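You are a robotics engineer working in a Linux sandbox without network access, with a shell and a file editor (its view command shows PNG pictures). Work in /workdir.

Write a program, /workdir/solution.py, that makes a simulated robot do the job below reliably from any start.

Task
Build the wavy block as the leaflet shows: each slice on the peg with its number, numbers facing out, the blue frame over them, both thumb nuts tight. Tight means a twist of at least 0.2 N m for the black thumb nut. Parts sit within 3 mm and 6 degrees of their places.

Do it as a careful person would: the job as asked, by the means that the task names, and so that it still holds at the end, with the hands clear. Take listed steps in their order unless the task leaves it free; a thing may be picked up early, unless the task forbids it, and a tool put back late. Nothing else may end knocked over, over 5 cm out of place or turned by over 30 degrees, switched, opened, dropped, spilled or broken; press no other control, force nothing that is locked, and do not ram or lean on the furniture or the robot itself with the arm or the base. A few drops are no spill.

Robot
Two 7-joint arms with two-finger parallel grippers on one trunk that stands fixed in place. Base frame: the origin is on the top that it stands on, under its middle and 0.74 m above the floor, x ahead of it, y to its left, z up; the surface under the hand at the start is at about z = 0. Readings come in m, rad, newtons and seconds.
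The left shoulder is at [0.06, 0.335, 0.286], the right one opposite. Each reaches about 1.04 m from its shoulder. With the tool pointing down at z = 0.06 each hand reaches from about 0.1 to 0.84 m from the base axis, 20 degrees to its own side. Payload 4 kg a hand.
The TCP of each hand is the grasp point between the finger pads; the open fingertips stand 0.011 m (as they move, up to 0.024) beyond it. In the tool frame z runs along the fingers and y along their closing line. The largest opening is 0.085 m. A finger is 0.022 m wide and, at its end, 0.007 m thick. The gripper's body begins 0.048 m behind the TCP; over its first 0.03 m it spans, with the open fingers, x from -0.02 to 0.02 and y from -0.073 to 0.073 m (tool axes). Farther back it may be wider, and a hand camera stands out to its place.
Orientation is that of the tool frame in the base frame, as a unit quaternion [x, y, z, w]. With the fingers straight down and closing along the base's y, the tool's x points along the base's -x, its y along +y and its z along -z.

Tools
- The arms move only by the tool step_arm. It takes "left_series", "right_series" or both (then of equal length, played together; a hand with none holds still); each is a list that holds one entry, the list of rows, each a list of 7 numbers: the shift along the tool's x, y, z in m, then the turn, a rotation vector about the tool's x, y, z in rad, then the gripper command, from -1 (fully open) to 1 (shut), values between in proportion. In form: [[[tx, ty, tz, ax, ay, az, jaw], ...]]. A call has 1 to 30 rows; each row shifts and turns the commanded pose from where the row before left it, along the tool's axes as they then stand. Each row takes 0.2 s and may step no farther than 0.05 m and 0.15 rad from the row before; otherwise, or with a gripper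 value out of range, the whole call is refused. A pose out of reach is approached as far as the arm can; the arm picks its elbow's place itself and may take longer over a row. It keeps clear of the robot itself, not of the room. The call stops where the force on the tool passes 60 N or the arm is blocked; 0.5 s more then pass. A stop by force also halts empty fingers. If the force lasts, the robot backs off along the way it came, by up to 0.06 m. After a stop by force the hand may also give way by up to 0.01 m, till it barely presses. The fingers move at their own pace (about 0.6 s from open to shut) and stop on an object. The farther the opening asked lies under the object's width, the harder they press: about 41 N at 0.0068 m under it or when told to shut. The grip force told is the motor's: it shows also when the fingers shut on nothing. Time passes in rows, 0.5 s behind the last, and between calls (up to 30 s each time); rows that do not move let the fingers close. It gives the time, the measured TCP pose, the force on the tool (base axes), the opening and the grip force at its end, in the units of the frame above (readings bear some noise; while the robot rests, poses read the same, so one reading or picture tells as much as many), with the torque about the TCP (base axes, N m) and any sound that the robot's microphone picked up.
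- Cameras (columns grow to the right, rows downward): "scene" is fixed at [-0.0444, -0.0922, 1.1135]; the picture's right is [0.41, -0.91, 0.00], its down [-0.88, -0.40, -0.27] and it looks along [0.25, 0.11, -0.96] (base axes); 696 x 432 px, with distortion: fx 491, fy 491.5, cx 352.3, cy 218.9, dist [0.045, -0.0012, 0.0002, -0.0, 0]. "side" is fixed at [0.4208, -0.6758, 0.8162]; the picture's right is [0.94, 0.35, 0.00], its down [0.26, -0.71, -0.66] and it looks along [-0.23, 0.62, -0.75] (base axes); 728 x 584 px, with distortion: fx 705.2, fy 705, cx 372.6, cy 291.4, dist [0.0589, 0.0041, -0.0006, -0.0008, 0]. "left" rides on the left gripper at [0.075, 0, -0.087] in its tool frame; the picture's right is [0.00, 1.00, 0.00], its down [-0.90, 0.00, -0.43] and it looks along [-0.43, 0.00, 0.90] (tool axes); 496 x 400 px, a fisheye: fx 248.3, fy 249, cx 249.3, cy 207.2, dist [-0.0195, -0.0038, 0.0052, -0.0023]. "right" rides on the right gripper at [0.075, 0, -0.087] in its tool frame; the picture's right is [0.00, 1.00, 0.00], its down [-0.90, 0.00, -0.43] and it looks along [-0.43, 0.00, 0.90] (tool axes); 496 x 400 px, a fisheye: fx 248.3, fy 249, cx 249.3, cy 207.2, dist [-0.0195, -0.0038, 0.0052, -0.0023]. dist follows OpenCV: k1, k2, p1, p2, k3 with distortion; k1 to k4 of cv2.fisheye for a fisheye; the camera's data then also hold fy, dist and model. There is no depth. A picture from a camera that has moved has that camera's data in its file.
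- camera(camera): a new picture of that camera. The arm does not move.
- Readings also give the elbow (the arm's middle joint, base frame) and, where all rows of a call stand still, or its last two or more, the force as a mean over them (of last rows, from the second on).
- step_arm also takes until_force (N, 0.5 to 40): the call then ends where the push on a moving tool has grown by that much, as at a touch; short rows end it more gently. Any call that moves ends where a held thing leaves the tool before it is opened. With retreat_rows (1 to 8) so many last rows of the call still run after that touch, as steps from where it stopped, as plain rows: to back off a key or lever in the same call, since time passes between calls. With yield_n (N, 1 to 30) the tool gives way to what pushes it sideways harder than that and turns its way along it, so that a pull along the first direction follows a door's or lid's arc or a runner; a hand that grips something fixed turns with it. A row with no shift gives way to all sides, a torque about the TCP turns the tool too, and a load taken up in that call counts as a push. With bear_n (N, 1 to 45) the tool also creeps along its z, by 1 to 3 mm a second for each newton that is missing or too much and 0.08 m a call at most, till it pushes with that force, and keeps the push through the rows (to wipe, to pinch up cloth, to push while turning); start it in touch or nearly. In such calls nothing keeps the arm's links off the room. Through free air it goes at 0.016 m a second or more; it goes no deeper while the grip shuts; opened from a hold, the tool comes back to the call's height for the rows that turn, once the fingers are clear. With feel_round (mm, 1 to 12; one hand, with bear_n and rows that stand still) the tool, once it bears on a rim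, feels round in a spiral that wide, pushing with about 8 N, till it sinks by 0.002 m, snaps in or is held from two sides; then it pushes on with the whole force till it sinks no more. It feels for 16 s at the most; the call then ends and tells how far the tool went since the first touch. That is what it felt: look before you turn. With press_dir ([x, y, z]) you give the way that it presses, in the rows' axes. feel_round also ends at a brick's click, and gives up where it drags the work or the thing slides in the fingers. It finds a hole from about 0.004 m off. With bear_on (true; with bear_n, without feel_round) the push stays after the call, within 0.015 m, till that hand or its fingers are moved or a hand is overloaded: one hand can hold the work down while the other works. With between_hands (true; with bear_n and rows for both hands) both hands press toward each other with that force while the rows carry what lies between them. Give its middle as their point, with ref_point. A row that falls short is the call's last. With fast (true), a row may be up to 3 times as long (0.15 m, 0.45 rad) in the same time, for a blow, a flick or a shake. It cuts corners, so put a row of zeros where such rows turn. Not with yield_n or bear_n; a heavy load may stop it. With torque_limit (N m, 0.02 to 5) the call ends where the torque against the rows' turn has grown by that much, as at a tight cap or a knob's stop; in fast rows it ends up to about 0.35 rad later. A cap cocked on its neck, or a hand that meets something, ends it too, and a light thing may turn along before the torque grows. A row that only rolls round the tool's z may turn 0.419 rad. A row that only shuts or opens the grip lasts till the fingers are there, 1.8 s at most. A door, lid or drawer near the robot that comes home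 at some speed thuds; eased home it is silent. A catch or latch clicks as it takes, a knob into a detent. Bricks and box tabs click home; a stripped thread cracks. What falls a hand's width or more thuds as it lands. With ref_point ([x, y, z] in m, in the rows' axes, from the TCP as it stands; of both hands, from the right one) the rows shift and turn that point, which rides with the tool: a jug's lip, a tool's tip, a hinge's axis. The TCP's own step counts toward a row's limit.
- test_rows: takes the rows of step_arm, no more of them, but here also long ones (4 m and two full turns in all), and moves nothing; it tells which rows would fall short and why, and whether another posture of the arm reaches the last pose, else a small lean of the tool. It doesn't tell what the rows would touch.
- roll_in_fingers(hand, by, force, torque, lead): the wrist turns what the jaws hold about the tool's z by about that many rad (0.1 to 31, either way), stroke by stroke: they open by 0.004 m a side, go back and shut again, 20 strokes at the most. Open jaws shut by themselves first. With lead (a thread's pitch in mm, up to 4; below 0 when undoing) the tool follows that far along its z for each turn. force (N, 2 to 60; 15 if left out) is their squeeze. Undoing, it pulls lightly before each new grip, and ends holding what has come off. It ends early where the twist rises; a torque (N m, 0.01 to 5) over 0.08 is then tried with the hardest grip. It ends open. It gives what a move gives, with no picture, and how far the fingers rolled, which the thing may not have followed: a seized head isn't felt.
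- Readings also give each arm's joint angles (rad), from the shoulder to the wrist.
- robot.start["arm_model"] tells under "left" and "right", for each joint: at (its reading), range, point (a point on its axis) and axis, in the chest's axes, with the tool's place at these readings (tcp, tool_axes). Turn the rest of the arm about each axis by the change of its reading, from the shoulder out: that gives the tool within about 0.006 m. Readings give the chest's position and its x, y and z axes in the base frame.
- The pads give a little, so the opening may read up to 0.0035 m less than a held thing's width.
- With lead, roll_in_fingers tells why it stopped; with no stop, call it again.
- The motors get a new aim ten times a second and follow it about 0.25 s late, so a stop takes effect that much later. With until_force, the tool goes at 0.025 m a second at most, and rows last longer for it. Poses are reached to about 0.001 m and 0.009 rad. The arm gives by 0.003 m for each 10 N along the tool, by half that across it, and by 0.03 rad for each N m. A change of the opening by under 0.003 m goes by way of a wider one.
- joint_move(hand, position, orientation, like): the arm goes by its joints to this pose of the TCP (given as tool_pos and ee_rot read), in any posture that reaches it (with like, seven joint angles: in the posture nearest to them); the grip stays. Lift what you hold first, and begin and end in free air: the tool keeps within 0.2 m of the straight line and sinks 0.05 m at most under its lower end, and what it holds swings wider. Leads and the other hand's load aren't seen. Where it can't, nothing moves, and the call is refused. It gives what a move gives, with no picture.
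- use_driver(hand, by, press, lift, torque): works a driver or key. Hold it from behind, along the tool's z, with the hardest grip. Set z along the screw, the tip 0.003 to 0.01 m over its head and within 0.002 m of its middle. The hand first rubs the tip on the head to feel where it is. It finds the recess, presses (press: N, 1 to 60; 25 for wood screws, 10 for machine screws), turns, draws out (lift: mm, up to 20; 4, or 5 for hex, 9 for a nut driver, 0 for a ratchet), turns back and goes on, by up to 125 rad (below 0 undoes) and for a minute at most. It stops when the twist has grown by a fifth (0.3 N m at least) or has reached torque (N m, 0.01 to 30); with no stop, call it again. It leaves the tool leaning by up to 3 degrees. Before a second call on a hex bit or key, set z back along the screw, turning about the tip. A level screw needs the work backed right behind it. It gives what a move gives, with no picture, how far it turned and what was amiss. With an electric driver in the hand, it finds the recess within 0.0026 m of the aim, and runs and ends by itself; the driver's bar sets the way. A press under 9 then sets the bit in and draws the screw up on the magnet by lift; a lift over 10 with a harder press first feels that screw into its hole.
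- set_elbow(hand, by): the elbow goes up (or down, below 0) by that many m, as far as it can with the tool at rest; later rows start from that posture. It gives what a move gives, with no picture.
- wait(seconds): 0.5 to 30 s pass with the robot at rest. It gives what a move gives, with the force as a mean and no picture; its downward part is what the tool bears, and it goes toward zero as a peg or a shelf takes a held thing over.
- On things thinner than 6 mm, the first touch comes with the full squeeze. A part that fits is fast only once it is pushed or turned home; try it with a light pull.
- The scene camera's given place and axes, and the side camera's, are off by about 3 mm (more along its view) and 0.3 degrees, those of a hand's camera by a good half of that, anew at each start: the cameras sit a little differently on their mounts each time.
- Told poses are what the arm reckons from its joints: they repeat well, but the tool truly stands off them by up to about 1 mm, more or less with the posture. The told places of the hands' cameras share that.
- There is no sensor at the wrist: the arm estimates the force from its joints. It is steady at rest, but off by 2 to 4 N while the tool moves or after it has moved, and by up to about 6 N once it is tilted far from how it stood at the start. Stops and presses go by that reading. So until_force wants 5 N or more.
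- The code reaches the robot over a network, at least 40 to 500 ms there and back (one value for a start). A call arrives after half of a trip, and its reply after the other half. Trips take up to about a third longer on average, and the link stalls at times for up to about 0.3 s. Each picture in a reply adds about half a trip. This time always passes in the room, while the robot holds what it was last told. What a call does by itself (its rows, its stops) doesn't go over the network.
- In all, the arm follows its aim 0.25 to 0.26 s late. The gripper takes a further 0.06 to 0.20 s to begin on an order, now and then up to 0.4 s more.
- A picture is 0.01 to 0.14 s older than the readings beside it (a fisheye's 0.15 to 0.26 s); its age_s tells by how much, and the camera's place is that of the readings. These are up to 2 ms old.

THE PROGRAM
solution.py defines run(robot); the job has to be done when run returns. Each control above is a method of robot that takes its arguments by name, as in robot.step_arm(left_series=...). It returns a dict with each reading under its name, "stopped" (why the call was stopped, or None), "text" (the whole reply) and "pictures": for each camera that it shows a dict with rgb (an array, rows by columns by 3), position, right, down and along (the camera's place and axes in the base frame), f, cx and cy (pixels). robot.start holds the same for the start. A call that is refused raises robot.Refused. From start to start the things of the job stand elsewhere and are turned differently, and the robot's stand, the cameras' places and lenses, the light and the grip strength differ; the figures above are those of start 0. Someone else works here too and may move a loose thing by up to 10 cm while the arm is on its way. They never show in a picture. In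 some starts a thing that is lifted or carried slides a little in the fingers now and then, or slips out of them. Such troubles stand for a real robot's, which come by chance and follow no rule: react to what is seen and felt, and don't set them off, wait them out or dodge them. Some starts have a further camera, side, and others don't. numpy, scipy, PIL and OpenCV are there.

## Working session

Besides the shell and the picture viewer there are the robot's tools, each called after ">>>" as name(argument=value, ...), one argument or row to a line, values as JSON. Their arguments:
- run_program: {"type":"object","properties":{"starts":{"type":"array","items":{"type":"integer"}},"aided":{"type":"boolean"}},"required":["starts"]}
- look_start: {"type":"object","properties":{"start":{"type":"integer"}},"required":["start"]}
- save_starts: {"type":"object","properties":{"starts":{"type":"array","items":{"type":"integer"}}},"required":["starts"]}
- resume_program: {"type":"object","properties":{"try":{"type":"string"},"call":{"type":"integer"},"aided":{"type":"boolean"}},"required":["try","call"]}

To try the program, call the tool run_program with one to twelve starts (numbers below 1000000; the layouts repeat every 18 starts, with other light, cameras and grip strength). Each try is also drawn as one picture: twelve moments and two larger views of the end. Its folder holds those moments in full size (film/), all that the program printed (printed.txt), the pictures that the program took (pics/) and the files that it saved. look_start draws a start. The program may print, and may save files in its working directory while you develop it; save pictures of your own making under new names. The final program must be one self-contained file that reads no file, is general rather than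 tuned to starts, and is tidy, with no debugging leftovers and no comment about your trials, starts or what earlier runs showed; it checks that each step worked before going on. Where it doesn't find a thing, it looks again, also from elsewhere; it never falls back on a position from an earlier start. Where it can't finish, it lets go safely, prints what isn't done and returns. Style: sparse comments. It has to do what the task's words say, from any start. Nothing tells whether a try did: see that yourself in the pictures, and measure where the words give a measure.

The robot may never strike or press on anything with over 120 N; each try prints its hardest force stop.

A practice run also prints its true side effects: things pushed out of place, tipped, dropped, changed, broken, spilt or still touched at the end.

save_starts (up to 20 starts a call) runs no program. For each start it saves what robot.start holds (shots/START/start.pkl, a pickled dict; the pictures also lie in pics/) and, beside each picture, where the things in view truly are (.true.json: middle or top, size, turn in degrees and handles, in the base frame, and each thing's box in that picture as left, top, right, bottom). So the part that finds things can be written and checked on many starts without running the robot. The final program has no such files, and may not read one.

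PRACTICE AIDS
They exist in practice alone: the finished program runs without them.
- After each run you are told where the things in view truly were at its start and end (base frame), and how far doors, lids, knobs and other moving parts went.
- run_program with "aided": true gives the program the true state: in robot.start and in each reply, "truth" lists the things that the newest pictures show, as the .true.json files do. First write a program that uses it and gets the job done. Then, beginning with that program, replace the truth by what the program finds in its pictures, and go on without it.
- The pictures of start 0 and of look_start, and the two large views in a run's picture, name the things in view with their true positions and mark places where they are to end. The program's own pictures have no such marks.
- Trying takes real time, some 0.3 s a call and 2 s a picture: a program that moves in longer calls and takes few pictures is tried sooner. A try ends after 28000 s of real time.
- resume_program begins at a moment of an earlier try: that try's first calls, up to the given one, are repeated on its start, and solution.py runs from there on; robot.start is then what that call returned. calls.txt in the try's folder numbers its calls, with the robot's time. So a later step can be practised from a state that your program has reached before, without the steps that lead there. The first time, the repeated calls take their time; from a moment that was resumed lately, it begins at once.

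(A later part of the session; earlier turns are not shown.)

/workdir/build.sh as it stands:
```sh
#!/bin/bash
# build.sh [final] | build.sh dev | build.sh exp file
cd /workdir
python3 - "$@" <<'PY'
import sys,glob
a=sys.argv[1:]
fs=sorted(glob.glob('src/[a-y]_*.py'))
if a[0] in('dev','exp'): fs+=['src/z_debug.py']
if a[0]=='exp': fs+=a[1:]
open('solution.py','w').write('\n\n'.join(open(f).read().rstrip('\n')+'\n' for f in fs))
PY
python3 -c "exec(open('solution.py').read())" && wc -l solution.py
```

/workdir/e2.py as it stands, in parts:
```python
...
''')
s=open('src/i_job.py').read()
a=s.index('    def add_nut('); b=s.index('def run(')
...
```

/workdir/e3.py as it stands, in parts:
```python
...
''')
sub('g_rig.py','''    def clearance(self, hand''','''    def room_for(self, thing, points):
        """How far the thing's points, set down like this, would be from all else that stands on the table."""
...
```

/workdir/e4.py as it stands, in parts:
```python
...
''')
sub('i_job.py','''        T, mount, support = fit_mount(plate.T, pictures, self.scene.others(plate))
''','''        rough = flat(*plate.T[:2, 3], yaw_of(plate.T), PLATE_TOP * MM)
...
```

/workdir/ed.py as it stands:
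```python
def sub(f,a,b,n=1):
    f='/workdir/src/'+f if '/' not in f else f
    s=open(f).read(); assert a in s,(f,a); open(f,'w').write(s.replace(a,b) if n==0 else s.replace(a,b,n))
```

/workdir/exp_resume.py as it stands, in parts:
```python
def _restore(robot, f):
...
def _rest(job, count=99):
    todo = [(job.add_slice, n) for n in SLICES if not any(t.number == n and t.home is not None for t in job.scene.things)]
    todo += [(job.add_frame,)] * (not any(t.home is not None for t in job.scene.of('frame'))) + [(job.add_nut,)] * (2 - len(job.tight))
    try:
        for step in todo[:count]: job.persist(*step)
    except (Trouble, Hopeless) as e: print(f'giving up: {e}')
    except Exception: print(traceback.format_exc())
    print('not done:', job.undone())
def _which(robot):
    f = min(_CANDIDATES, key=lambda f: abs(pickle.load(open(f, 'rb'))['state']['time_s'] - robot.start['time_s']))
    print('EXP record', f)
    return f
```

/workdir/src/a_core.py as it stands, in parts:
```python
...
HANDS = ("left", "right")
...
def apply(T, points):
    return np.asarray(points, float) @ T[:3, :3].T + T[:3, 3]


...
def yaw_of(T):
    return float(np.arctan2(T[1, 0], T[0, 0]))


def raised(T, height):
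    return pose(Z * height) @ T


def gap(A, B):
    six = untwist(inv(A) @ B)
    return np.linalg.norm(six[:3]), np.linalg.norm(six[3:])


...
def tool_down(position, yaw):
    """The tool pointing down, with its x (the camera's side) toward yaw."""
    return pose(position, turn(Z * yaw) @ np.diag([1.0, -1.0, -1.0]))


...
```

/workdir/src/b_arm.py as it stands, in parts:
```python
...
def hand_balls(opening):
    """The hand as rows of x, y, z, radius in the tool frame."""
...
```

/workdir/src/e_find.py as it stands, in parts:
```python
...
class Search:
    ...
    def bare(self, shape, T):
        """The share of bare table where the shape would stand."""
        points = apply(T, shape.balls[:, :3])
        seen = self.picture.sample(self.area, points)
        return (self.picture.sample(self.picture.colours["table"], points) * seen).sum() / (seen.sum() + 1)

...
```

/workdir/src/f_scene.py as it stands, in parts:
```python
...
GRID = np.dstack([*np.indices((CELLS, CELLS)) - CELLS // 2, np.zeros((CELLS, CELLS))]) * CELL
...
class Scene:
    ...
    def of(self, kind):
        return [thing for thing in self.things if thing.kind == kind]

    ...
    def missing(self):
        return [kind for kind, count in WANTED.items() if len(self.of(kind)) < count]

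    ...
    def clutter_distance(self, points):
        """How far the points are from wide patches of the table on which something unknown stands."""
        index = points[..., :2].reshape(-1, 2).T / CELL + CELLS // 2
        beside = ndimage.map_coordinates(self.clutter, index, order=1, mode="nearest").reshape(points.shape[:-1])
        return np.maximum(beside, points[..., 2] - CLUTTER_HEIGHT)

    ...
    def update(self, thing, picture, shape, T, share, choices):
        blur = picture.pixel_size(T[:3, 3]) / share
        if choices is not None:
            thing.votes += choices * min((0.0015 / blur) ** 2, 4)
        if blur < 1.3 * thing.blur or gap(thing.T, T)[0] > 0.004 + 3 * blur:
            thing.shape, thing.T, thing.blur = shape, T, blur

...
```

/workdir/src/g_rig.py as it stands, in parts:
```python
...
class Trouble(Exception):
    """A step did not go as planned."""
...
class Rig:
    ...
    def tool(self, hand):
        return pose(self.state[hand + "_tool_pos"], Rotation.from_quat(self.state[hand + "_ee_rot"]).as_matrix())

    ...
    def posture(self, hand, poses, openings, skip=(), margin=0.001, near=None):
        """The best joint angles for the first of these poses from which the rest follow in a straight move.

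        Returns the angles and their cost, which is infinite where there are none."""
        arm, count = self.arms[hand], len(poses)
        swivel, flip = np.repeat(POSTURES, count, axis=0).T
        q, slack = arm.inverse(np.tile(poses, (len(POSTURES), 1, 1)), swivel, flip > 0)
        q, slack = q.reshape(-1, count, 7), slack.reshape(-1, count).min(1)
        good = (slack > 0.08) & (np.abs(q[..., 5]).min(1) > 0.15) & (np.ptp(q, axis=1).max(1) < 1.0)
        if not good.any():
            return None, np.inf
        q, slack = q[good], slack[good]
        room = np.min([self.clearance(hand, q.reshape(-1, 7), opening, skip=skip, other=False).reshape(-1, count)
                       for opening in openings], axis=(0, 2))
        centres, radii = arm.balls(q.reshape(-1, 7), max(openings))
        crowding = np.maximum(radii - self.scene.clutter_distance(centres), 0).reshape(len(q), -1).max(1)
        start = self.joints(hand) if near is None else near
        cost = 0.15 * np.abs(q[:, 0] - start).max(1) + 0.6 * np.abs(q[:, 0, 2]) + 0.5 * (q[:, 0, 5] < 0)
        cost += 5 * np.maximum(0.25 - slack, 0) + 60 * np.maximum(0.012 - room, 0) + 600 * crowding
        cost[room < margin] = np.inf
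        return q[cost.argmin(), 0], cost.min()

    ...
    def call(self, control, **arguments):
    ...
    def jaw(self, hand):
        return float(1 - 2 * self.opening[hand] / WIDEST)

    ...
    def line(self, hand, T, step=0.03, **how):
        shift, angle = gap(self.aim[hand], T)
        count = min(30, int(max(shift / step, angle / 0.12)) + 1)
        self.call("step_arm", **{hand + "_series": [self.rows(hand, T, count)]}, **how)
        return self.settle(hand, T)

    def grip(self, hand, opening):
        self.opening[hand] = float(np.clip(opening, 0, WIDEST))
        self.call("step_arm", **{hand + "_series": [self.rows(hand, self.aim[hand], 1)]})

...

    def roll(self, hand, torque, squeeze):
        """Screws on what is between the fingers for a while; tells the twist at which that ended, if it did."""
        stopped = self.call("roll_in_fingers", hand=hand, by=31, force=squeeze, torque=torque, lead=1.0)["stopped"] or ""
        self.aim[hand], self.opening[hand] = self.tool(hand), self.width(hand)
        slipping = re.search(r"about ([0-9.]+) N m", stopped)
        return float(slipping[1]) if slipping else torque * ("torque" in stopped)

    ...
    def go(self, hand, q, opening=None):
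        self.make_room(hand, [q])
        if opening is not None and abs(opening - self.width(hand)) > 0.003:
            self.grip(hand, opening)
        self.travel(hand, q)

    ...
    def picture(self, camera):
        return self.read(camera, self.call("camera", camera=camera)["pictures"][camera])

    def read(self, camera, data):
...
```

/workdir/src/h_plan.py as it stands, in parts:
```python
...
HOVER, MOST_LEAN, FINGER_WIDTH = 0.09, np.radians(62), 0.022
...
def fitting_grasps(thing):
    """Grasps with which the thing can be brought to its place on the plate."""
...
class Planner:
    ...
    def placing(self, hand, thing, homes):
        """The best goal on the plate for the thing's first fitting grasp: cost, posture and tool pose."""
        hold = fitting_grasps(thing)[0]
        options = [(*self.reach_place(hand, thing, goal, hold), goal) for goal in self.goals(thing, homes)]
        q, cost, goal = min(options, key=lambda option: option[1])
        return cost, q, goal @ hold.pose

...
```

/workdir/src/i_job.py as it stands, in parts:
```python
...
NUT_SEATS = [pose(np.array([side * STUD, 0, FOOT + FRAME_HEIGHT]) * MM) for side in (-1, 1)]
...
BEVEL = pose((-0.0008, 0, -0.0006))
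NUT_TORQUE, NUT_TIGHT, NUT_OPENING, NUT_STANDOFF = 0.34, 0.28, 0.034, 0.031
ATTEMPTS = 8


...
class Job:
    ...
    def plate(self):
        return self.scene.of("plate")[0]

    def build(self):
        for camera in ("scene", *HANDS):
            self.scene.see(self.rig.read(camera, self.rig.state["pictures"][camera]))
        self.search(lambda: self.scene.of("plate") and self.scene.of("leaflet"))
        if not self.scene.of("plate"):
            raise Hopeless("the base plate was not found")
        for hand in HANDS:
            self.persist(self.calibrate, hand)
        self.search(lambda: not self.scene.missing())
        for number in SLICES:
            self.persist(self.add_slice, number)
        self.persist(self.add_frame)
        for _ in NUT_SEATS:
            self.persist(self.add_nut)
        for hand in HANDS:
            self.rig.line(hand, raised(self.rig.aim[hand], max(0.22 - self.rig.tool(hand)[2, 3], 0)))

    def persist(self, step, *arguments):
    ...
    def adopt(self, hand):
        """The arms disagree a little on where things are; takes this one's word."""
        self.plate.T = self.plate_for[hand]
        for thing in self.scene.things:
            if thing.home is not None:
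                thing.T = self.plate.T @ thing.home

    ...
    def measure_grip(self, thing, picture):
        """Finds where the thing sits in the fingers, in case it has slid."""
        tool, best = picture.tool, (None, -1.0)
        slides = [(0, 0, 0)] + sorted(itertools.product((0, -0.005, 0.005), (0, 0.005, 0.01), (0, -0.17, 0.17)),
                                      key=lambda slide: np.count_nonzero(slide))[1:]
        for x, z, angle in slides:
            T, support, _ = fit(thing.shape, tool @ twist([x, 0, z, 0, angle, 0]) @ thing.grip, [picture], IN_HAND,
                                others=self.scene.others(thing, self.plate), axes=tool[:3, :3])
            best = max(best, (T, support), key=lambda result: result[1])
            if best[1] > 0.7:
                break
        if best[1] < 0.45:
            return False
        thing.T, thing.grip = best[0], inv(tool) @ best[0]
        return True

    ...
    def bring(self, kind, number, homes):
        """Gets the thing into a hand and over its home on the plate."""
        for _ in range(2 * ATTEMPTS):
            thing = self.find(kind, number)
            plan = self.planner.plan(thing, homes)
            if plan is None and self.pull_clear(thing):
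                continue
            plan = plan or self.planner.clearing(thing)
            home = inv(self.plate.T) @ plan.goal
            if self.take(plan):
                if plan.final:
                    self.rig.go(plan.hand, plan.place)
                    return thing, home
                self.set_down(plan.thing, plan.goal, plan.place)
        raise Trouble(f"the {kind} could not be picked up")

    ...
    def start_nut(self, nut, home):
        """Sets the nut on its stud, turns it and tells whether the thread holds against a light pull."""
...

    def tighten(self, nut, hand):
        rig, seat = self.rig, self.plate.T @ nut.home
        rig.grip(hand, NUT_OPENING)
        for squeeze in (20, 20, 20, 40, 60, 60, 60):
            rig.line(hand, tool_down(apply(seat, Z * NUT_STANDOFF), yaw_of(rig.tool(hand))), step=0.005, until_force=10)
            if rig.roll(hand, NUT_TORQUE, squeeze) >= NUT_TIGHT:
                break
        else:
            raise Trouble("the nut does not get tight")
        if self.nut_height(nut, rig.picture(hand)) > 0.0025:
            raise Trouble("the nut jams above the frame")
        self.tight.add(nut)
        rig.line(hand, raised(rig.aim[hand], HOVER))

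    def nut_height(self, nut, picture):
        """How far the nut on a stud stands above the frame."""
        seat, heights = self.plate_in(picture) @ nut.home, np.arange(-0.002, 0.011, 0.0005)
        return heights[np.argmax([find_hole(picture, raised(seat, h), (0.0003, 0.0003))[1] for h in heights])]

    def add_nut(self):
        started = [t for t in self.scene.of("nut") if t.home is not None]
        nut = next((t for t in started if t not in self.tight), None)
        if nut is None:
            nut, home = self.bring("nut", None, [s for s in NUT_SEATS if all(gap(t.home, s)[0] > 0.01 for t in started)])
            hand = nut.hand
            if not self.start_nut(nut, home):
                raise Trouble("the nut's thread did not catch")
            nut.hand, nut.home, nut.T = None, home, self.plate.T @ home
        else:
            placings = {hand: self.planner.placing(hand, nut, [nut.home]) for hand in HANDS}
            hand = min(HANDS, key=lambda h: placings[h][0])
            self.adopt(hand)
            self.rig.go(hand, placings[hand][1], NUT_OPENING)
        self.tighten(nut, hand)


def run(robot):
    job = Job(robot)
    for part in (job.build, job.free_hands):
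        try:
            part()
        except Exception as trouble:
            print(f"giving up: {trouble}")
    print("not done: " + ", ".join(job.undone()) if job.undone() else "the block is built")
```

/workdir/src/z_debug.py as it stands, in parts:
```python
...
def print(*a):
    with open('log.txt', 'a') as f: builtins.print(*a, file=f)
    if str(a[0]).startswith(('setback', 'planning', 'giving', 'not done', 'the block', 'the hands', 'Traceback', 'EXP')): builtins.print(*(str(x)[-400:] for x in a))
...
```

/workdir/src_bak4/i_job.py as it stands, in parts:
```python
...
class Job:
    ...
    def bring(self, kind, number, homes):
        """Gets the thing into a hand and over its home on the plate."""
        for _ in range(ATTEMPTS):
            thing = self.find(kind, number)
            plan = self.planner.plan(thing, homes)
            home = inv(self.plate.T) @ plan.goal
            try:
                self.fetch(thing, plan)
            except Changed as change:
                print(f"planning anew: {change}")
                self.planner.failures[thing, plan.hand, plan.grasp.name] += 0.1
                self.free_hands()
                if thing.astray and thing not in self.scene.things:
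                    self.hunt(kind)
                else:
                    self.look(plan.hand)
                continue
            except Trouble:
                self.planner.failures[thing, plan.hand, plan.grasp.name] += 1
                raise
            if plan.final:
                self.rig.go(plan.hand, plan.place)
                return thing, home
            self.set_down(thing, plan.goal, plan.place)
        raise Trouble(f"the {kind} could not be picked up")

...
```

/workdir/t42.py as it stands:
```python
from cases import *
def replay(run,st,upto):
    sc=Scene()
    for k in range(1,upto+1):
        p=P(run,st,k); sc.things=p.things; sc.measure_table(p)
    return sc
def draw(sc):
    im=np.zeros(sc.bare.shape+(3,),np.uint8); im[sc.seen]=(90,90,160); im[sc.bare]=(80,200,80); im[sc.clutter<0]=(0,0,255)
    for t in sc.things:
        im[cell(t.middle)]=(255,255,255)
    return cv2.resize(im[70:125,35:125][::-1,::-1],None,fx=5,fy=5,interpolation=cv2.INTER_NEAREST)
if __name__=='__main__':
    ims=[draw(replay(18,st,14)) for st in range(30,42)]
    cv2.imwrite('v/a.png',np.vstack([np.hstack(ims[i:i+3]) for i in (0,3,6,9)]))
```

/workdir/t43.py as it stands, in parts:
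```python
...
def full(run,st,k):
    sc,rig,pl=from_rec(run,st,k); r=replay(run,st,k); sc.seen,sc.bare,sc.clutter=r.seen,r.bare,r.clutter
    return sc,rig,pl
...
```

```bash
cd /workdir; cat > e5.py <<'E'
from ed import sub
sub('i_job.py','''            best = max(best, (T, support), key=lambda result: result[1])
            if best[1] > 0.7:
''','''            best = max(best, (T, support - 0.06 * any((x, z, angle))), key=lambda result: result[1])
            if best[1] > 0.66:
''')
sub('i_job.py','''NUT_TORQUE, NUT_TIGHT, NUT_OPENING, NUT_STANDOFF = 0.34, 0.28, 0.034, 0.031
ATTEMPTS = 8
''','''# The twists are well over the 0.2 N m asked for, since the arm feels them only roughly.
NUT_SNUG, NUT_TORQUE, NUT_TIGHT, NUT_OPENING = 0.3, 0.4, 0.25, 0.034
ATTEMPTS = 12
''')
sub('i_job.py','''        for _ in NUT_SEATS:
            self.persist(self.add_nut)
''','''        self.persist(self.add_nuts)
''')
sub('i_job.py','for _ in range(2 * ATTEMPTS):','for _ in range(ATTEMPTS):')
s=open('src/i_job.py').read()
a=s.index('    def tighten(self'); b=s.index('    def nut_height')
s=s[:a]+'''    def screw(self, nut, hand, standoff, **how):
        """Turns the nut on its stud for a while, from a height over the frame; tells the twist at which that ended."""
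        rig, place = self.rig, apply(self.plate.T @ nut.home, Z * standoff)
        rig.line(hand, tool_down(place, yaw_of(rig.tool(hand))), step=0.005, until_force=10)
        return rig.roll(hand, **how)

    def tighten(self, nut, hand):
        """Runs the nut down, then takes it deeper between the fingers and twists it with the hardest grip."""
        rig, twists = self.rig, []
        rig.grip(hand, NUT_OPENING)
        while len(twists) < 3 and not any(twists):
            twists.append(self.screw(nut, hand, 0.031, by=31, force=20, torque=NUT_SNUG, lead=1.0))
        for _ in range(3):
            twists.append(self.screw(nut, hand, 0.0275, by=4, force=60, torque=NUT_TORQUE))
            if twists[-1] >= NUT_SNUG:
                break
        if max(twists) >= NUT_TIGHT and self.nut_height(nut, rig.picture(hand)) < 0.0032:
            self.tight.add(nut)
        rig.line(hand, raised(rig.aim[hand], HOVER))

'''+s[b:]
a=s.index('    def add_nut(self'); b=s.index('\n\ndef run(')
s=s[:a]+'''    def add_nuts(self):
        def started():
            return [t for t in self.scene.of("nut") if t.home is not None]

        while len(started()) < len(NUT_SEATS):
            nut, home = self.bring("nut", None, [s for s in NUT_SEATS if all(gap(t.home, s)[0] > 0.01 for t in started())])
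            hand = nut.hand
            if not self.start_nut(nut, home):
                raise Trouble("the nut's thread did not catch")
            nut.hand, nut.home, nut.T = None, home, self.plate.T @ home
            self.tighten(nut, hand)
        for nut in set(started()) - self.tight:
            placings = {hand: self.planner.placing(hand, nut, [nut.home]) for hand in HANDS}
            hand = min(HANDS, key=lambda h: placings[h][0])
            self.adopt(hand)
            self.rig.go(hand, placings[hand][1], NUT_OPENING)
            self.tighten(nut, hand)
        if len(self.tight) < len(NUT_SEATS):
            raise Trouble("a nut does not get tight")
'''+s[b:]
open('src/i_job.py','w').write(s)
sub('g_rig.py','''    def roll(self, hand, torque, squeeze):
        """Screws on what is between the fingers for a while; tells the twist at which that ended, if it did."""
        stopped = self.call("roll_in_fingers", hand=hand, by=31, force=squeeze, torque=torque, lead=1.0)["stopped"] or ""
''','''    def roll(self, hand, torque, **how):
        """Turns what is between the fingers; tells the twist at which that ended, or zero if none was felt."""
        stopped = self.call("roll_in_fingers", hand=hand, torque=torque, **how)["stopped"] or ""
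''')
E
python3 e5.py
sed -i 's/sc.table, sc.bare, sc.fallen = rec\[.table.\], rec\[.bare.\], rec\[.fallen.\]/sc.table, sc.bare, sc.fallen = rec["table"], rec["bare"], rec["fallen"]\n    for g in sorted(glob.glob(f[:-7] + "*.pkl")):\n        if g <= f:\n            r = pickle.load(open(g, "rb")); p = Picture(r["data"], r["balls"], r["hand"]); p.T = r["T"]; sc.measure_table(p)/; 1s/^/import glob\n/' exp_resume.py
sed -i "s/\[(job.add_nut,)\] \* (2 - len(job.tight))/[(job.add_nuts,)]/" exp_resume.py; cat exp_resume.py | sed -n 10,35p; cat exp6.py
```

```text
    SH = {'plate': PLATE, 'leaflet': LEAFLET, 'frame': FRAME, 'nut': NUT}
    for d in rec['things']:
        t = Thing(d['kind'], SLICES[d['shape']] if d['kind'] == 'slice' else SH[d['kind']], d['T'])
        t.number, t.hand, t.grip, t.home, t.blur, t.votes = d['number'], d['hand'], d['grip'], d['home'], d['blur'], d['votes']
        t.hold = d['hold'] and Grasp(*d['hold']); sc.things.append(t)
        if t.kind == 'nut' and t.home is not None: job.tight.add(t)
    sc.table, sc.bare, sc.fallen = rec["table"], rec["bare"], rec["fallen"]
    for g in sorted(glob.glob(f[:-7] + "*.pkl")):
        if g <= f:
            r = pickle.load(open(g, "rb")); p = Picture(r["data"], r["balls"], r["hand"]); p.T = r["T"]; sc.measure_table(p)
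    sc.number_slices()
    rig.mount, job.plate_for = rec['mount'], rec['plate_for']
    rig.opening = {h: 0.0 if rig.held(h) else rig.width(h) for h in HANDS}
    _n[1] = rec['call']; _n[0] = 500
    print('EXP resumed at', rec['call'], rec['state']['time_s'], now['time_s'])
    return job
def _rest(job, count=99):
    todo = [(job.add_slice, n) for n in SLICES if not any(t.number == n and t.home is not None for t in job.scene.things)]
    todo += [(job.add_frame,)] * (not any(t.home is not None for t in job.scene.of('frame'))) + [(job.add_nuts,)]
    try:
        for step in todo[:count]: job.persist(*step)
    except (Trouble, Hopeless) as e: print(f'giving up: {e}')
    except Exception: print(traceback.format_exc())
    print('not done:', job.undone())
def _which(robot):
    f = min(_CANDIDATES, key=lambda f: abs(pickle.load(open(f, 'rb'))['state']['time_s'] - robot.start['time_s']))
_CANDIDATES = ['/workdir/runs/013_start1/p029.pkl', '/workdir/runs/013_start5/p043.pkl', '/workdir/runs/013_start4/p096.pkl']
def run(robot):
    _rest(_restore(robot, _which(robot)), 1)
```

```bash
cd /workdir; cat > e6.py <<'E'
from ed import sub
sub('i_job.py','''        for _ in range(3):
            twists.append(self.screw(nut, hand, 0.0275, by=4, force=60, torque=NUT_TORQUE))
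            if twists[-1] >= NUT_SNUG:
                break
        if max(twists) >= NUT_TIGHT and self.nut_height(nut, rig.picture(hand)) < 0.0032:
            self.tight.add(nut)
''','''        if self.nut_height(nut, rig.picture(hand)) < 0.004:
            for _ in range(3):
                twists.append(self.screw(nut, hand, 0.0275, by=4, force=60, torque=NUT_TORQUE))
                if twists[-1] >= NUT_SNUG:
                    break
            if max(twists) >= NUT_TIGHT:
                self.tight.add(nut)
''')
E
python3 e6.py; for s in 30 38 41 36; do echo == $s; grep -A6 "SEATED frame" runs/018_start$s/log.txt | cut -c1-150; done
cat > exp11.py <<'E'
def _trace(rig, hand, jaw, n, step=0.012):
    robot = rig.robot
    robot.step_arm(**{hand + '_series': [[[0, 0, 0, 0, 0, 0, jaw]]]})
    M = []
    for i in range(n):
        r = robot.step_arm(**{hand + '_series': [[[0, 0, 0, 0, 0, step, jaw]]]})
        rig.state.update(r); M.append(r[hand + '_moment'][2])
    rig.aim[hand] = rig.tool(hand)
    return np.array(M)
def _undo(job):
    rig = job.rig
    for nut in [t for t in job.scene.of('nut') if t.home is not None]:
        placings = {hand: job.planner.placing(hand, nut, [nut.home]) for hand in HANDS}
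        hand = min(HANDS, key=lambda h: placings[h][0]); job.adopt(hand)
        q = placings[hand][1].copy(); q[6] += 1.6 * rig.arms[hand].signs[6]
        rig.go(hand, q, NUT_OPENING)
        rig.line(hand, tool_down(apply(job.plate.T @ nut.home, Z * 0.0275), yaw_of(rig.tool(hand))), step=0.005, until_force=10)
        base = _trace(rig, hand, rig.jaw(hand), 14, -0.012)[4:].mean()
        M = _trace(rig, hand, 1.0, 40, -0.012)
        after = _trace(rig, hand, rig.jaw(hand), 14, -0.012)[4:].mean()
        print('EXP undo', hand, nut.T[:2, 3], 'base %.2f %.2f' % (base, after), 'by fours', (M.reshape(-1, 4).mean(1) - (base + after) / 2).round(2))
        rig.line(hand, raised(rig.aim[hand], HOVER))
def run(robot):
    job = _restore(robot, _which(robot))
    _rest(job)
    _undo(job)
E
```

```text
== 30
SEATED frame(0.290,-0.139,90) support 0.82
PLAN nut(0.167,0.178,0) right [0.0252 5.236  0.     0.     0.     0.     0.    ] final=True goal=[ 0.29   -0.0249] q=[ 1.3616  0.6818  0.      1.5199 
   #238 514.2 joint_move left  p=[0.4329, 0.228, 0.2956] F=[-0.7, -2.0, 0.8] w=0.0853 q7=0.461  
   #239 517.5 joint_move left  p=[0.2167, 0.4361, 0.3693] F=[-1.6, -0.7, -2.1] w=0.0853 q7=0.442  
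   #240 518.8 step_arm right  p=[0.3935, -0.4313, 0.3234] F=[1.7, 3.2, -0.5] w=0.0448 q7=-2.094  
   #241 521.9 joint_move right  p=[0.4436, -0.1022, 0.2335] F=[0.1, 0.6, -0.2] w=0.0448 q7=-2.243  
   #242 525.1 joint_move right  p=[0.1663, 0.1783, 0.1169] F=[0.4, 2.9, -0.1] w=0.0448 q7=-2.398  
== 38
SEATED frame(0.291,0.059,90) support 0.86
PLAN nut(0.066,0.183,-0) right [0.0252 5.7596 0.     0.     0.     0.     0.    ] final=True goal=[ 0.2909 -0.0548] q=[ 1.5572  0.671   0.      1.5417
   #229 364.4 step_arm right  p=[0.2901, 0.0403, 0.1301] F=[0.2, 0.2, 1.6] w=0.0452 q7=-2.557  
   #230 366.6 joint_move right  p=[0.0648, 0.1835, 0.1178] F=[-0.8, 0.6, 1.2] w=0.0452 q7=-2.075  
   picture p086 right (#231) cpu=36
     hole [-0. -0.  0.] contrast 1.29
     follow nut(0.064,0.182,0) moved [-1.8 -1.0 -0.0 | -0.0 -0.0 0.0] there=True support 0.65
== 41
SEATED frame(0.289,0.060,-90) support 0.85
PLAN nut(0.237,-0.267,-0) left [0.0252 0.5236 0.     0.     0.     0.     0.    ] final=True goal=[ 0.2897 -0.0542] q=[ 1.2812  0.9061  0.      1.0503
   #254 478.1 joint_move right  p=[0.4415, -0.3673, 0.2139] F=[1.1, -0.4, -2.7] w=0.0852 q7=-2.532  
   #255 481.7 joint_move right  p=[0.1776, -0.6234, 0.279] F=[2.2, -1.8, -0.9] w=0.0852 q7=-2.532  
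   #256 485.3 joint_move right  p=[-0.1149, -0.6308, 0.3236] F=[0.9, 0.6, -1.7] w=0.0852 q7=-2.529  
   #257 486.5 step_arm left  p=[-0.1144, 0.6312, 0.3241] F=[-0.2, -1.9, -0.4] w=0.0449 q7=0.632  
   #258 490.0 joint_move left  p=[0.2174, 0.676, 0.3152] F=[0.0, 0.7, -0.3] w=0.0449 q7=-0.098  
== 36
```

```bash
cd /workdir; for s in 30 38 41; do grep -A14 "SEATED frame" runs/018_start$s/log.txt | grep -m1 "picture p"; done; f() { grep -A14 "SEATED frame" runs/018_start$1/log.txt | grep -m1 "picture p" | awk '{print $2}'; }; echo "_CANDIDATES = ['/workdir/runs/018_start30/$(f 30).pkl', '/workdir/runs/018_start38/$(f 38).pkl', '/workdir/runs/018_start41/$(f 41).pkl']" > exp11c.py; ./build.sh exp exp_resume.py exp11c.py exp11.py
```

```text
   picture p090 right (#243) cpu=35
   picture p086 right (#231) cpu=36
   picture p092 left (#262) cpu=44
2277 solution.py
```

>>> resume_program(
  try="018_start41",
  call=262,
  aided=true,
)

```text
start 41: the program ran to its end; ended at 1401 s after 229 calls; force stops 0; side effects: none; picture: runs/023_start41/film.png
truly, at the start (base frame, m): block slice middle [0.195, -0.002, 0.026], turned 95.0 degrees; block slice middle [0.195, 0.109, 0.022], turned -119.0 degrees; block slice middle [0.428, -0.32, 0.029], turned -25.0 degrees; block slice middle [0.277, 0.373, 0.034], turned -70.0 degrees; block slice middle [0.264, -0.336, 0.035], turned -140.0 degrees; block slice middle [0.376, -0.203, 0.034], turned -130.0 degrees; block slice middle [0.2, 0.324, 0.029], turned -97.0 degrees; block slice middle [0.165, 0.189, 0.027], turned -20.0 degrees; blue clamp frame middle [0.417, 0.086, 0.007], turned -91.0 degrees; black thumb nut middle [0.348, 0.352, 0.008], turned 146.0 degrees; black thumb nut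 middle [0.238, -0.268, 0.008], turned -34.0 degrees; leaflet middle [0.588, 0.018, 0.133], turned -89.0 degrees; filament spool middle [0.605, -0.41, 0.033], turned 90.0 degrees
truly, at the end (base frame, m): block slice middle [0.29, 0.125, 0.038], turned -90.0 degrees; block slice middle [0.29, 0.106, 0.034], turned -90.0 degrees; block slice middle [0.29, 0.088, 0.041], turned -90.0 degrees; block slice middle [0.29, 0.069, 0.046], turned -90.0 degrees; block slice middle [0.29, 0.051, 0.047], turned -90.0 degrees; block slice middle [0.29, 0.032, 0.046], turned -90.0 degrees; block slice middle [0.29, 0.014, 0.041], turned -90.0 degrees; block slice middle [0.29, -0.005, 0.039], turned -90.0 degrees; blue clamp frame middle [0.29, 0.061, 0.027], turned -90.0 degrees; black thumb nut middle [0.29, 0.174, 0.042], turned 139.0 degrees; black thumb nut middle [0.29, -0.054, 0.041], turned 95.0 degrees; leaflet middle [0.588, 0.018, 0.133], turned -89.0 degrees; filament spool middle [0.605, -0.41, 0.033], turned 90.0 degrees
EXP record /workdir/runs/018_start41/p092.pkl
EXP resumed at 262 498.9 498.9
not done: []
EXP undo left [ 0.2908 -0.0536] base -0.11 -0.23 by fours [-0.15 -0.18 -0.15 -0.24 -0.4  -0.24 -0.22 -0.15 -0.09 -0.12]
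EXP undo left [0.2912 0.1746] base -0.18 -0.21 by fours [-0.06 -0.18 -0.1   0.08 -0.2  -0.26 -0.19 -0.1  -0.13 -0.14]
```

>>> resume_program(
  try="018_start30",
  call=243,
  aided=true,
)

```text
start 30: the program ran to its end; ended at 1258 s after 225 calls; force stops 0; side effects: none; picture: runs/024_start30/film.png
truly, at the start (base frame, m): block slice middle [0.459, -0.458, 0.026], turned -174.0 degrees; block slice middle [0.096, 0.098, 0.022], turned 62.0 degrees; block slice middle [0.233, -0.343, 0.029], turned -95.0 degrees; block slice middle [0.401, 0.121, 0.034], turned -54.0 degrees; block slice middle [0.33, -0.497, 0.035], turned 86.0 degrees; block slice middle [0.136, -0.387, 0.034], turned -80.0 degrees; block slice middle [0.272, 0.088, 0.029], turned -180.0 degrees; block slice middle [0.484, 0.142, 0.027], turned 114.0 degrees; blue clamp frame middle [0.456, -0.105, 0.007], turned -90.0 degrees; black thumb nut middle [0.167, 0.177, 0.008], turned 48.0 degrees; black thumb nut middle [0.334, -0.443, 0.008], turned -53.0 degrees; leaflet middle [0.612, -0.172, 0.133], turned -91.0 degrees; filament spool middle [0.605, -0.61, 0.033], turned 90.0 degrees
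truly, at the end (base frame, m): block slice middle [0.29, -0.075, 0.037], turned -90.0 degrees; block slice middle [0.29, -0.094, 0.034], turned -90.0 degrees; block slice middle [0.29, -0.112, 0.04], turned -90.0 degrees; block slice middle [0.29, -0.131, 0.046], turned -90.0 degrees; block slice middle [0.29, -0.149, 0.047], turned -90.0 degrees; block slice middle [0.29, -0.168, 0.046], turned -90.0 degrees; block slice middle [0.29, -0.186, 0.041], turned -90.0 degrees; block slice middle [0.29, -0.205, 0.039], turned -90.0 degrees; blue clamp frame middle [0.291, -0.14, 0.027], turned -90.0 degrees; black thumb nut middle [0.29, -0.026, 0.041], turned 44.0 degrees; black thumb nut middle [0.29, -0.254, 0.042], turned 120.0 degrees; leaflet middle [0.612, -0.172, 0.133], turned -91.0 degrees; filament spool middle [0.605, -0.61, 0.033], turned 90.0 degrees
EXP record /workdir/runs/018_start30/p090.pkl
EXP resumed at 243 525.1 525.5
not done: []
EXP undo left [ 0.29   -0.0249] base 0.07 0.02 by fours [-0.27 -0.19 -0.1  -0.08 -0.03 -0.04 -0.08 -0.39 -0.41 -0.38]
EXP undo left [ 0.2894 -0.2531] base 0.06 -0.00 by fours [-0.11 -0.18 -0.13 -0.21 -0.22 -0.2  -0.16 -0.23 -0.17 -0.08]
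```

```bash
cd /workdir; for d in runs/023_start41 runs/024_start30; do echo == $d; grep -h "roll_in_fingers\|NUT HEIGHT" $d/log.txt | cut -c1-330; done
```

```text
== runs/023_start41
   #281 591.0 roll_in_fingers left {'torque': 0.3, 'by': 31, 'force': 20, 'lead': 1.0} p=[0.2902, -0.0551, 0.0638] F=[-0.5, -1.3, -0.1] w=0.0384 q7=2.824  {'fingers rolled': 14.137, 'strokes': 6}
   #283 663.8 roll_in_fingers left {'torque': 0.3, 'by': 31, 'force': 20, 'lead': 1.0} p=[0.2899, -0.0549, 0.0635] F=[-0.5, 0.1, -0.4] w=0.0384 q7=2.834  {'fingers rolled': 15.708, 'strokes': 6}
   #285 716.0 roll_in_fingers left {'torque': 0.3, 'by': 31, 'force': 20, 'lead': 1.0} p=[0.2901, -0.0548, 0.065] F=[-1.4, 0.5, 0.7] w=0.0384 q7=0.731 the twist at the wrist rose to the torque asked for {'fingers rolled': 7.854, 'strokes': 5}
NUT HEIGHT 0.0
   #288 740.6 roll_in_fingers left {'torque': 0.4, 'by': 4, 'force': 60} p=[0.2903, -0.0542, 0.0636] F=[-0.2, 0.5, 0.1] w=0.0393 q7=1.391  {'fingers rolled': 3.997, 'strokes': 3}
   #290 774.2 roll_in_fingers left {'torque': 0.4, 'by': 4, 'force': 60} p=[0.2918, -0.0546, 0.0631] F=[-0.2, -1.0, 0.2] w=0.0396 q7=2.082  {'fingers rolled': 3.997, 'strokes': 5}
   #292 798.1 roll_in_fingers left {'torque': 0.4, 'by': 4, 'force': 60} p=[0.2905, -0.0538, 0.063] F=[-0.2, 0.0, -0.1] w=0.0381 q7=2.806  {'fingers rolled': 3.997, 'strokes': 2}
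   #315 908.5 roll_in_fingers left {'torque': 0.3, 'by': 31, 'force': 20, 'lead': 1.0} p=[0.2904, 0.1741, 0.063] F=[0.8, 1.0, -0.4] w=0.0384 q7=2.901  {'fingers rolled': 14.661, 'strokes': 6}
   #317 989.5 roll_in_fingers left {'torque': 0.3, 'by': 31, 'force': 20, 'lead': 1.0} p=[0.2902, 0.1741, 0.0642] F=[-0.3, 1.1, -0.9] w=0.0384 q7=0.942 it turns too hard, or the strokes slip, at about 0.18 N m {'fingers rolled': 12.689, 'strokes': 7}
NUT HEIGHT 2.0
   #320 1015.9 roll_in_fingers left {'torque': 0.4, 'by': 4, 'force': 60} p=[0.2909, 0.1738, 0.062] F=[-0.7, 0.7, 1.1] w=0.0393 q7=1.573  {'fingers rolled': 3.997, 'strokes': 3}
   #322 1039.6 roll_in_fingers left {'torque': 0.4, 'by': 4, 'force': 60} p=[0.2899, 0.1746, 0.0639] F=[0.0, -0.2, -0.7] w=0.0396 q7=2.265  {'fingers rolled': 3.997, 'strokes': 3}
   #324 1074.9 roll_in_fingers left {'torque': 0.4, 'by': 4, 'force': 60} p=[0.2904, 0.1739, 0.0638] F=[-1.9, 2.3, -1.8] w=0.0393 q7=0.492  {'fingers rolled': 3.997, 'strokes': 3}
   #333 1156.7 roll_in_fingers right {'torque': 0.3, 'by': 31, 'force': 20, 'lead': 1.0} p=[0.2897, 0.1744, 0.0668] F=[2.3, -0.3, -2.1] w=0.0388 q7=-0.532 the twist at the wrist rose to the torque asked for {'fingers rolled': 8.779, 'strokes': 6}
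NUT HEIGHT 1.5
   #336 1182.3 roll_in_fingers right {'torque': 0.4, 'by': 4, 'force': 60} p=[0.2891, 0.1742, 0.0627] F=[0.2, 0.5, -1.2] w=0.0393 q7=-1.34  {'fingers rolled': 3.997, 'strokes': 3}
   #338 1209.3 roll_in_fingers right {'torque': 0.4, 'by': 4, 'force': 60} p=[0.2895, 0.1742, 0.0633] F=[0.1, -1.3, -2.1] w=0.0396 q7=-2.084  {'fingers rolled': 3.997, 'strokes': 3}
   #340 1234.3 roll_in_fingers right {'torque': 0.4, 'by': 4, 'force': 60} p=[0.2896, 0.1742, 0.0622] F=[1.6, 0.4, -2.5] w=0.0393 q7=-2.793  {'fingers rolled': 3.997, 'strokes': 2}
== runs/024_start30
   #263 635.0 roll_in_fingers right {'torque': 0.3, 'by': 31, 'force': 20, 'lead': 1.0} p=[0.2901, -0.0262, 0.0601] F=[-1.2, 3.4, 0.0] w=0.038 q7=-3.014  {'fingers rolled': 14.486, 'strokes': 6}
   #265 708.0 roll_in_fingers right {'torque': 0.3, 'by': 31, 'force': 20, 'lead': 1.0} p=[0.2901, -0.0262, 0.0605] F=[0.0, 2.3, 0.3] w=0.038 q7=-3.054  {'fingers rolled': 15.708, 'strokes': 6}
   #267 760.5 roll_in_fingers right {'torque': 0.3, 'by': 31, 'force': 20, 'lead': 1.0} p=[0.2899, -0.026, 0.062] F=[0.3, 3.0, -0.4] w=0.038 q7=-0.744 the twist at the wrist rose to the torque asked for {'fingers rolled': 6.964, 'strokes': 5}
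NUT HEIGHT 1.5
   #270 775.9 roll_in_fingers right {'torque': 0.4, 'by': 4, 'force': 60} p=[0.29, -0.026, 0.0598] F=[0.7, 1.5, 0.5] w=0.038 q7=-0.888 the twist at the wrist rose to the torque asked for {'fingers rolled': 0.017, 'strokes': 2}
   #311 934.4 roll_in_fingers left {'torque': 0.3, 'by': 31, 'force': 20, 'lead': 1.0} p=[0.2893, -0.2537, 0.0622] F=[-1.3, -0.5, -1.6] w=0.038 q7=2.782  {'fingers rolled': 13.788, 'strokes': 5}
   #313 1016.7 roll_in_fingers left {'torque': 0.3, 'by': 31, 'force': 20, 'lead': 1.0} p=[0.2893, -0.2538, 0.0593] F=[-1.2, -2.0, -0.4] w=0.0372 q7=0.934  {'fingers rolled': 13.666, 'strokes': 7}
   #315 1049.8 roll_in_fingers left {'torque': 0.3, 'by': 31, 'force': 20, 'lead': 1.0} p=[0.2896, -0.2538, 0.0629] F=[-0.7, -0.5, -0.6] w=0.038 q7=0.661 the twist at the wrist rose to the torque asked for {'fingers rolled': 2.67, 'strokes': 4}
NUT HEIGHT 1.0
   #318 1068.3 roll_in_fingers left {'torque': 0.4, 'by': 4, 'force': 60} p=[0.2895, -0.254, 0.0588] F=[-1.5, 0.5, -2.3] w=0.038 q7=0.368 the twist at the wrist rose to the torque asked for {'fingers rolled': 0.646, 'strokes': 2}
```

```bash
cd /workdir; cat > e7.py <<'E'
from ed import sub
sub('i_job.py','''            for _ in range(3):
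                twists.append(self.screw(nut, hand, 0.0275, by=4, force=60, torque=NUT_TORQUE))
''','''            for torque in (NUT_TORQUE, NUT_SNUG, NUT_SNUG):
                twists.append(self.screw(nut, hand, 0.0275, by=4, force=60, torque=torque))
''')
E
python3 e7.py; cat > t47.py <<'E'
from t43 import *
for st in range(30,42):
    sc,rig,pl=full(18,st,14); worst=[]
    for t in sc.things:
        if t.loose:
            m=np.inf
            for h in fitting_grasps(t)[:2]:
                b=hand_balls(h.opening); m=min(m,(sc.clutter_distance(apply(t.T@h.pose,b[:,:3]))-b[:,3]).min())
            worst.append((round(m,3),t.kind))
    print(st,sorted(worst)[:3],sc.missing())
E
python3 t47.py; python3 t43.py | cut -c1-150; ./build.sh dev
```

```text
30 [(np.float64(0.011), 'frame'), (np.float64(0.053), 'slice'), (np.float64(0.056), 'slice')] []
31 [(np.float64(0.027), 'nut'), (np.float64(0.055), 'frame'), (np.float64(0.104), 'slice')] []
32 [(np.float64(0.012), 'nut'), (np.float64(0.025), 'frame'), (np.float64(0.039), 'slice')] []
33 [(np.float64(0.036), 'frame'), (np.float64(0.089), 'slice'), (np.float64(0.093), 'slice')] []
34 [(np.float64(0.019), 'slice'), (np.float64(0.033), 'frame'), (np.float64(0.049), 'slice')] []
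35 [(np.float64(0.025), 'frame'), (np.float64(0.03), 'nut'), (np.float64(0.041), 'slice')] []
36 [(np.float64(0.012), 'slice'), (np.float64(0.022), 'frame'), (np.float64(0.066), 'slice')] []
37 [(np.float64(0.007), 'nut'), (np.float64(0.032), 'slice'), (np.float64(0.038), 'slice')] ['slice']
38 [(np.float64(0.009), 'slice'), (np.float64(0.029), 'slice'), (np.float64(0.041), 'frame')] []
39 [(np.float64(-0.007), 'slice'), (np.float64(0.032), 'slice'), (np.float64(0.037), 'slice')] []
40 [(np.float64(0.032), 'slice'), (np.float64(0.043), 'frame'), (np.float64(0.048), 'slice')] []
41 [(np.float64(0.031), 'frame'), (np.float64(0.038), 'slice'), (np.float64(0.097), 'nut')] []
90 [0.5446 0.301  0.0075] True [(np.float64(inf), 'left', -90), (np.float64(inf), 'left', -90), (np.float64(inf), 'left', -90), (np.float64(inf), 'lef
   pull ('left', array([0.0495, 0.0495, 0.    ])) t=2
   l cost 0.4 -> 0.3 w=0.052 yaw=0 lean=-90 tool tilt 0->0 to [0.44 0.37] tilt 90 t=3
   l cost 0.7 -> 0.6 w=0.052 yaw=0 lean=-60 tool tilt 30->60 to [0.44 0.37] tilt 0 t=1
   l cost 0.3 -> 0.7 final t=0
95 [0.5849 0.3429 0.0075] True [(np.float64(5.9), 'left', -90), (np.float64(6.1), 'left', -75), (np.float64(6.6), 'left', -90), (np.float64(6.8), 'lef
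   l cost 0.4 -> 0.3 w=0.052 yaw=0 lean=-90 tool tilt 0->0 to [0.47 0.4 ] tilt 90 t=4
   l cost 0.7 -> 0.6 w=0.052 yaw=0 lean=-45 tool tilt 45->45 to [0.44 0.43] tilt 0 t=1
   l cost 0.3 -> 0.6 final t=0
101 [0.5488 0.3565 0.009 ] True [(np.float64(2.1), 'left', -60), (np.float64(2.2), 'left', -60), (np.float64(5.8), 'left', -90), (np.float64(5.9), 'le
   l cost 0.3 -> 0.3 w=0.052 yaw=0 lean=-90 tool tilt 0->0 to [0.47 0.34] tilt 90 t=10
   l cost 0.6 -> 0.3 w=0.052 yaw=0 lean=-45 tool tilt 45->45 to [0.44 0.37] tilt 0 t=1
   l cost 0.1 -> 0.7 final t=0
104 [0.5486 0.3564 0.007 ] True [(np.float64(2.3), 'left', -60), (np.float64(5.9), 'left', -90), (np.float64(6.0), 'left', -75), (np.float64(6.2), 'le
   l cost 0.4 -> 0.3 w=0.052 yaw=0 lean=-90 tool tilt 0->0 to [0.47 0.34] tilt 90 t=7
   l cost 0.6 -> 0.4 w=0.052 yaw=0 lean=-45 tool tilt 45->45 to [0.44 0.34] tilt 0 t=1
   l cost 0.2 -> 0.7 final t=0
2207 solution.py
```

```bash
cd /workdir; cat > t48.py <<'E'
from t43 import *
for st in (39,37):
  for k in (14,30):
    sc,rig,pl=full(18,st,k)
    for t in sc.things:
        if t.loose:
            h=fitting_grasps(t)[0]; b=hand_balls(h.opening); p=apply(t.T@h.pose,b[:,:3]); d=sc.clutter_distance(p)-b[:,3]
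            if d.min()<0.01: print(st,k,t.kind,t.number,t.middle,b[d.argmin()],p[d.argmin()],d.min())
  for i in range(100,118): print('%.2f'%GRID[i,0,0],''.join('#' if sc.clutter[i,j]<0 else '.' if sc.bare[i,j] else 'o' for j in range(45,115)))
  print(GRID[0,45,1],sc.of('leaflet')[0].T[:3,3])
E
python3 t48.py
```

```text
39 14 slice 5 [ 0.5815 -0.1958  0.0347] [ 0.     -0.051  -0.0318  0.016 ] [ 0.6066 -0.1512  0.0835] -0.0069538744664611706
39 30 slice 5 [ 0.5799 -0.1916  0.0347] [ 0.     -0.051  -0.0318  0.016 ] [ 0.6057 -0.1474  0.0835] -0.007514997006287952
0.40 oooooooo.....................o......................................oo
0.42 oooooooo...................ooo.............o........................oo
0.44 oooooooo......................oo...........o.......................ooo
0.46 oooooooo...................................o.......................ooo
0.48 oooooooo............................................................oo
0.50 oooooooo.....................oo.....................................oo
0.52 oooooooo.....####............oooooooooooo...................####....oo
0.54 oooooooo....######...........###oooooooooooooooooo........#######...oo
0.56 oooooooo...########..........##############ooooooo.......##########.oo
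0.58 oooooooo..##########.....oo..######################......###########oo
0.60 oooooooo..##########......o..######################......###########oo
0.62 ooooooooo.##########.........#######################.....###########oo
0.64 ooooooooo###########........########################.....###########oo
0.66 ooooooooo##########.........########################......##########oo
0.68 ooooooooo#########..........#########################.....##########oo
0.70 ooooooooo#########..........#########################......#########oo
0.72 oooooooo..#######...........#########################.......########oo
0.74 oooooooo..oooooooo..........ooooooooooooooooooooooooo.......oooooooooo
-0.7000000000000001 [0.5172 0.0832 0.002 ]
0.40 .............o..........................o..................ooooooooooo
0.42 ........oo..............................o..................ooooooooooo
0.44 ........ooo................................................ooooooooooo
0.46 ...........................................................ooooooooooo
0.48 ...........................................................ooooooooooo
0.50 .................................oo........................ooooooooooo
0.52 ...####...............ooooooooooooo...............#####....ooooooooooo
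0.54 .########......oooooooooooooo#######....o.......########...ooooooooooo
0.56 #########......ooo##################............########...ooooooooooo
0.58 ##########.....#####################............#########..ooooooooooo
0.60 ##########.....#####################...........###########oooooooooooo
0.62 ##########.....#####################...........###########oooooooooooo
0.64 ##########.....#####################............##########oooooooooooo
0.66 ###o#####......######################...........##########oooooooooooo
0.68 #########......######################...........##########oooooooooooo
0.70 #########......######################............#########oooooooooooo
0.72 o#######.......######################..............######.oooooooooooo
0.74 ooooooooo.ooooooooooooooooooooooooooooo.o.o.o.o.oooooooooooooooooooooo
-0.7000000000000001 [ 0.5093 -0.2079  0.0021]
```

```bash
cd /workdir; python3 - <<'E'
from ed import sub
sub('g_rig.py','+ 600 * crowding','+ 3 * (crowding / 0.01) ** 2')
E
cp -r src src_bak6; ./build.sh dev
```

```text
2207 solution.py
```

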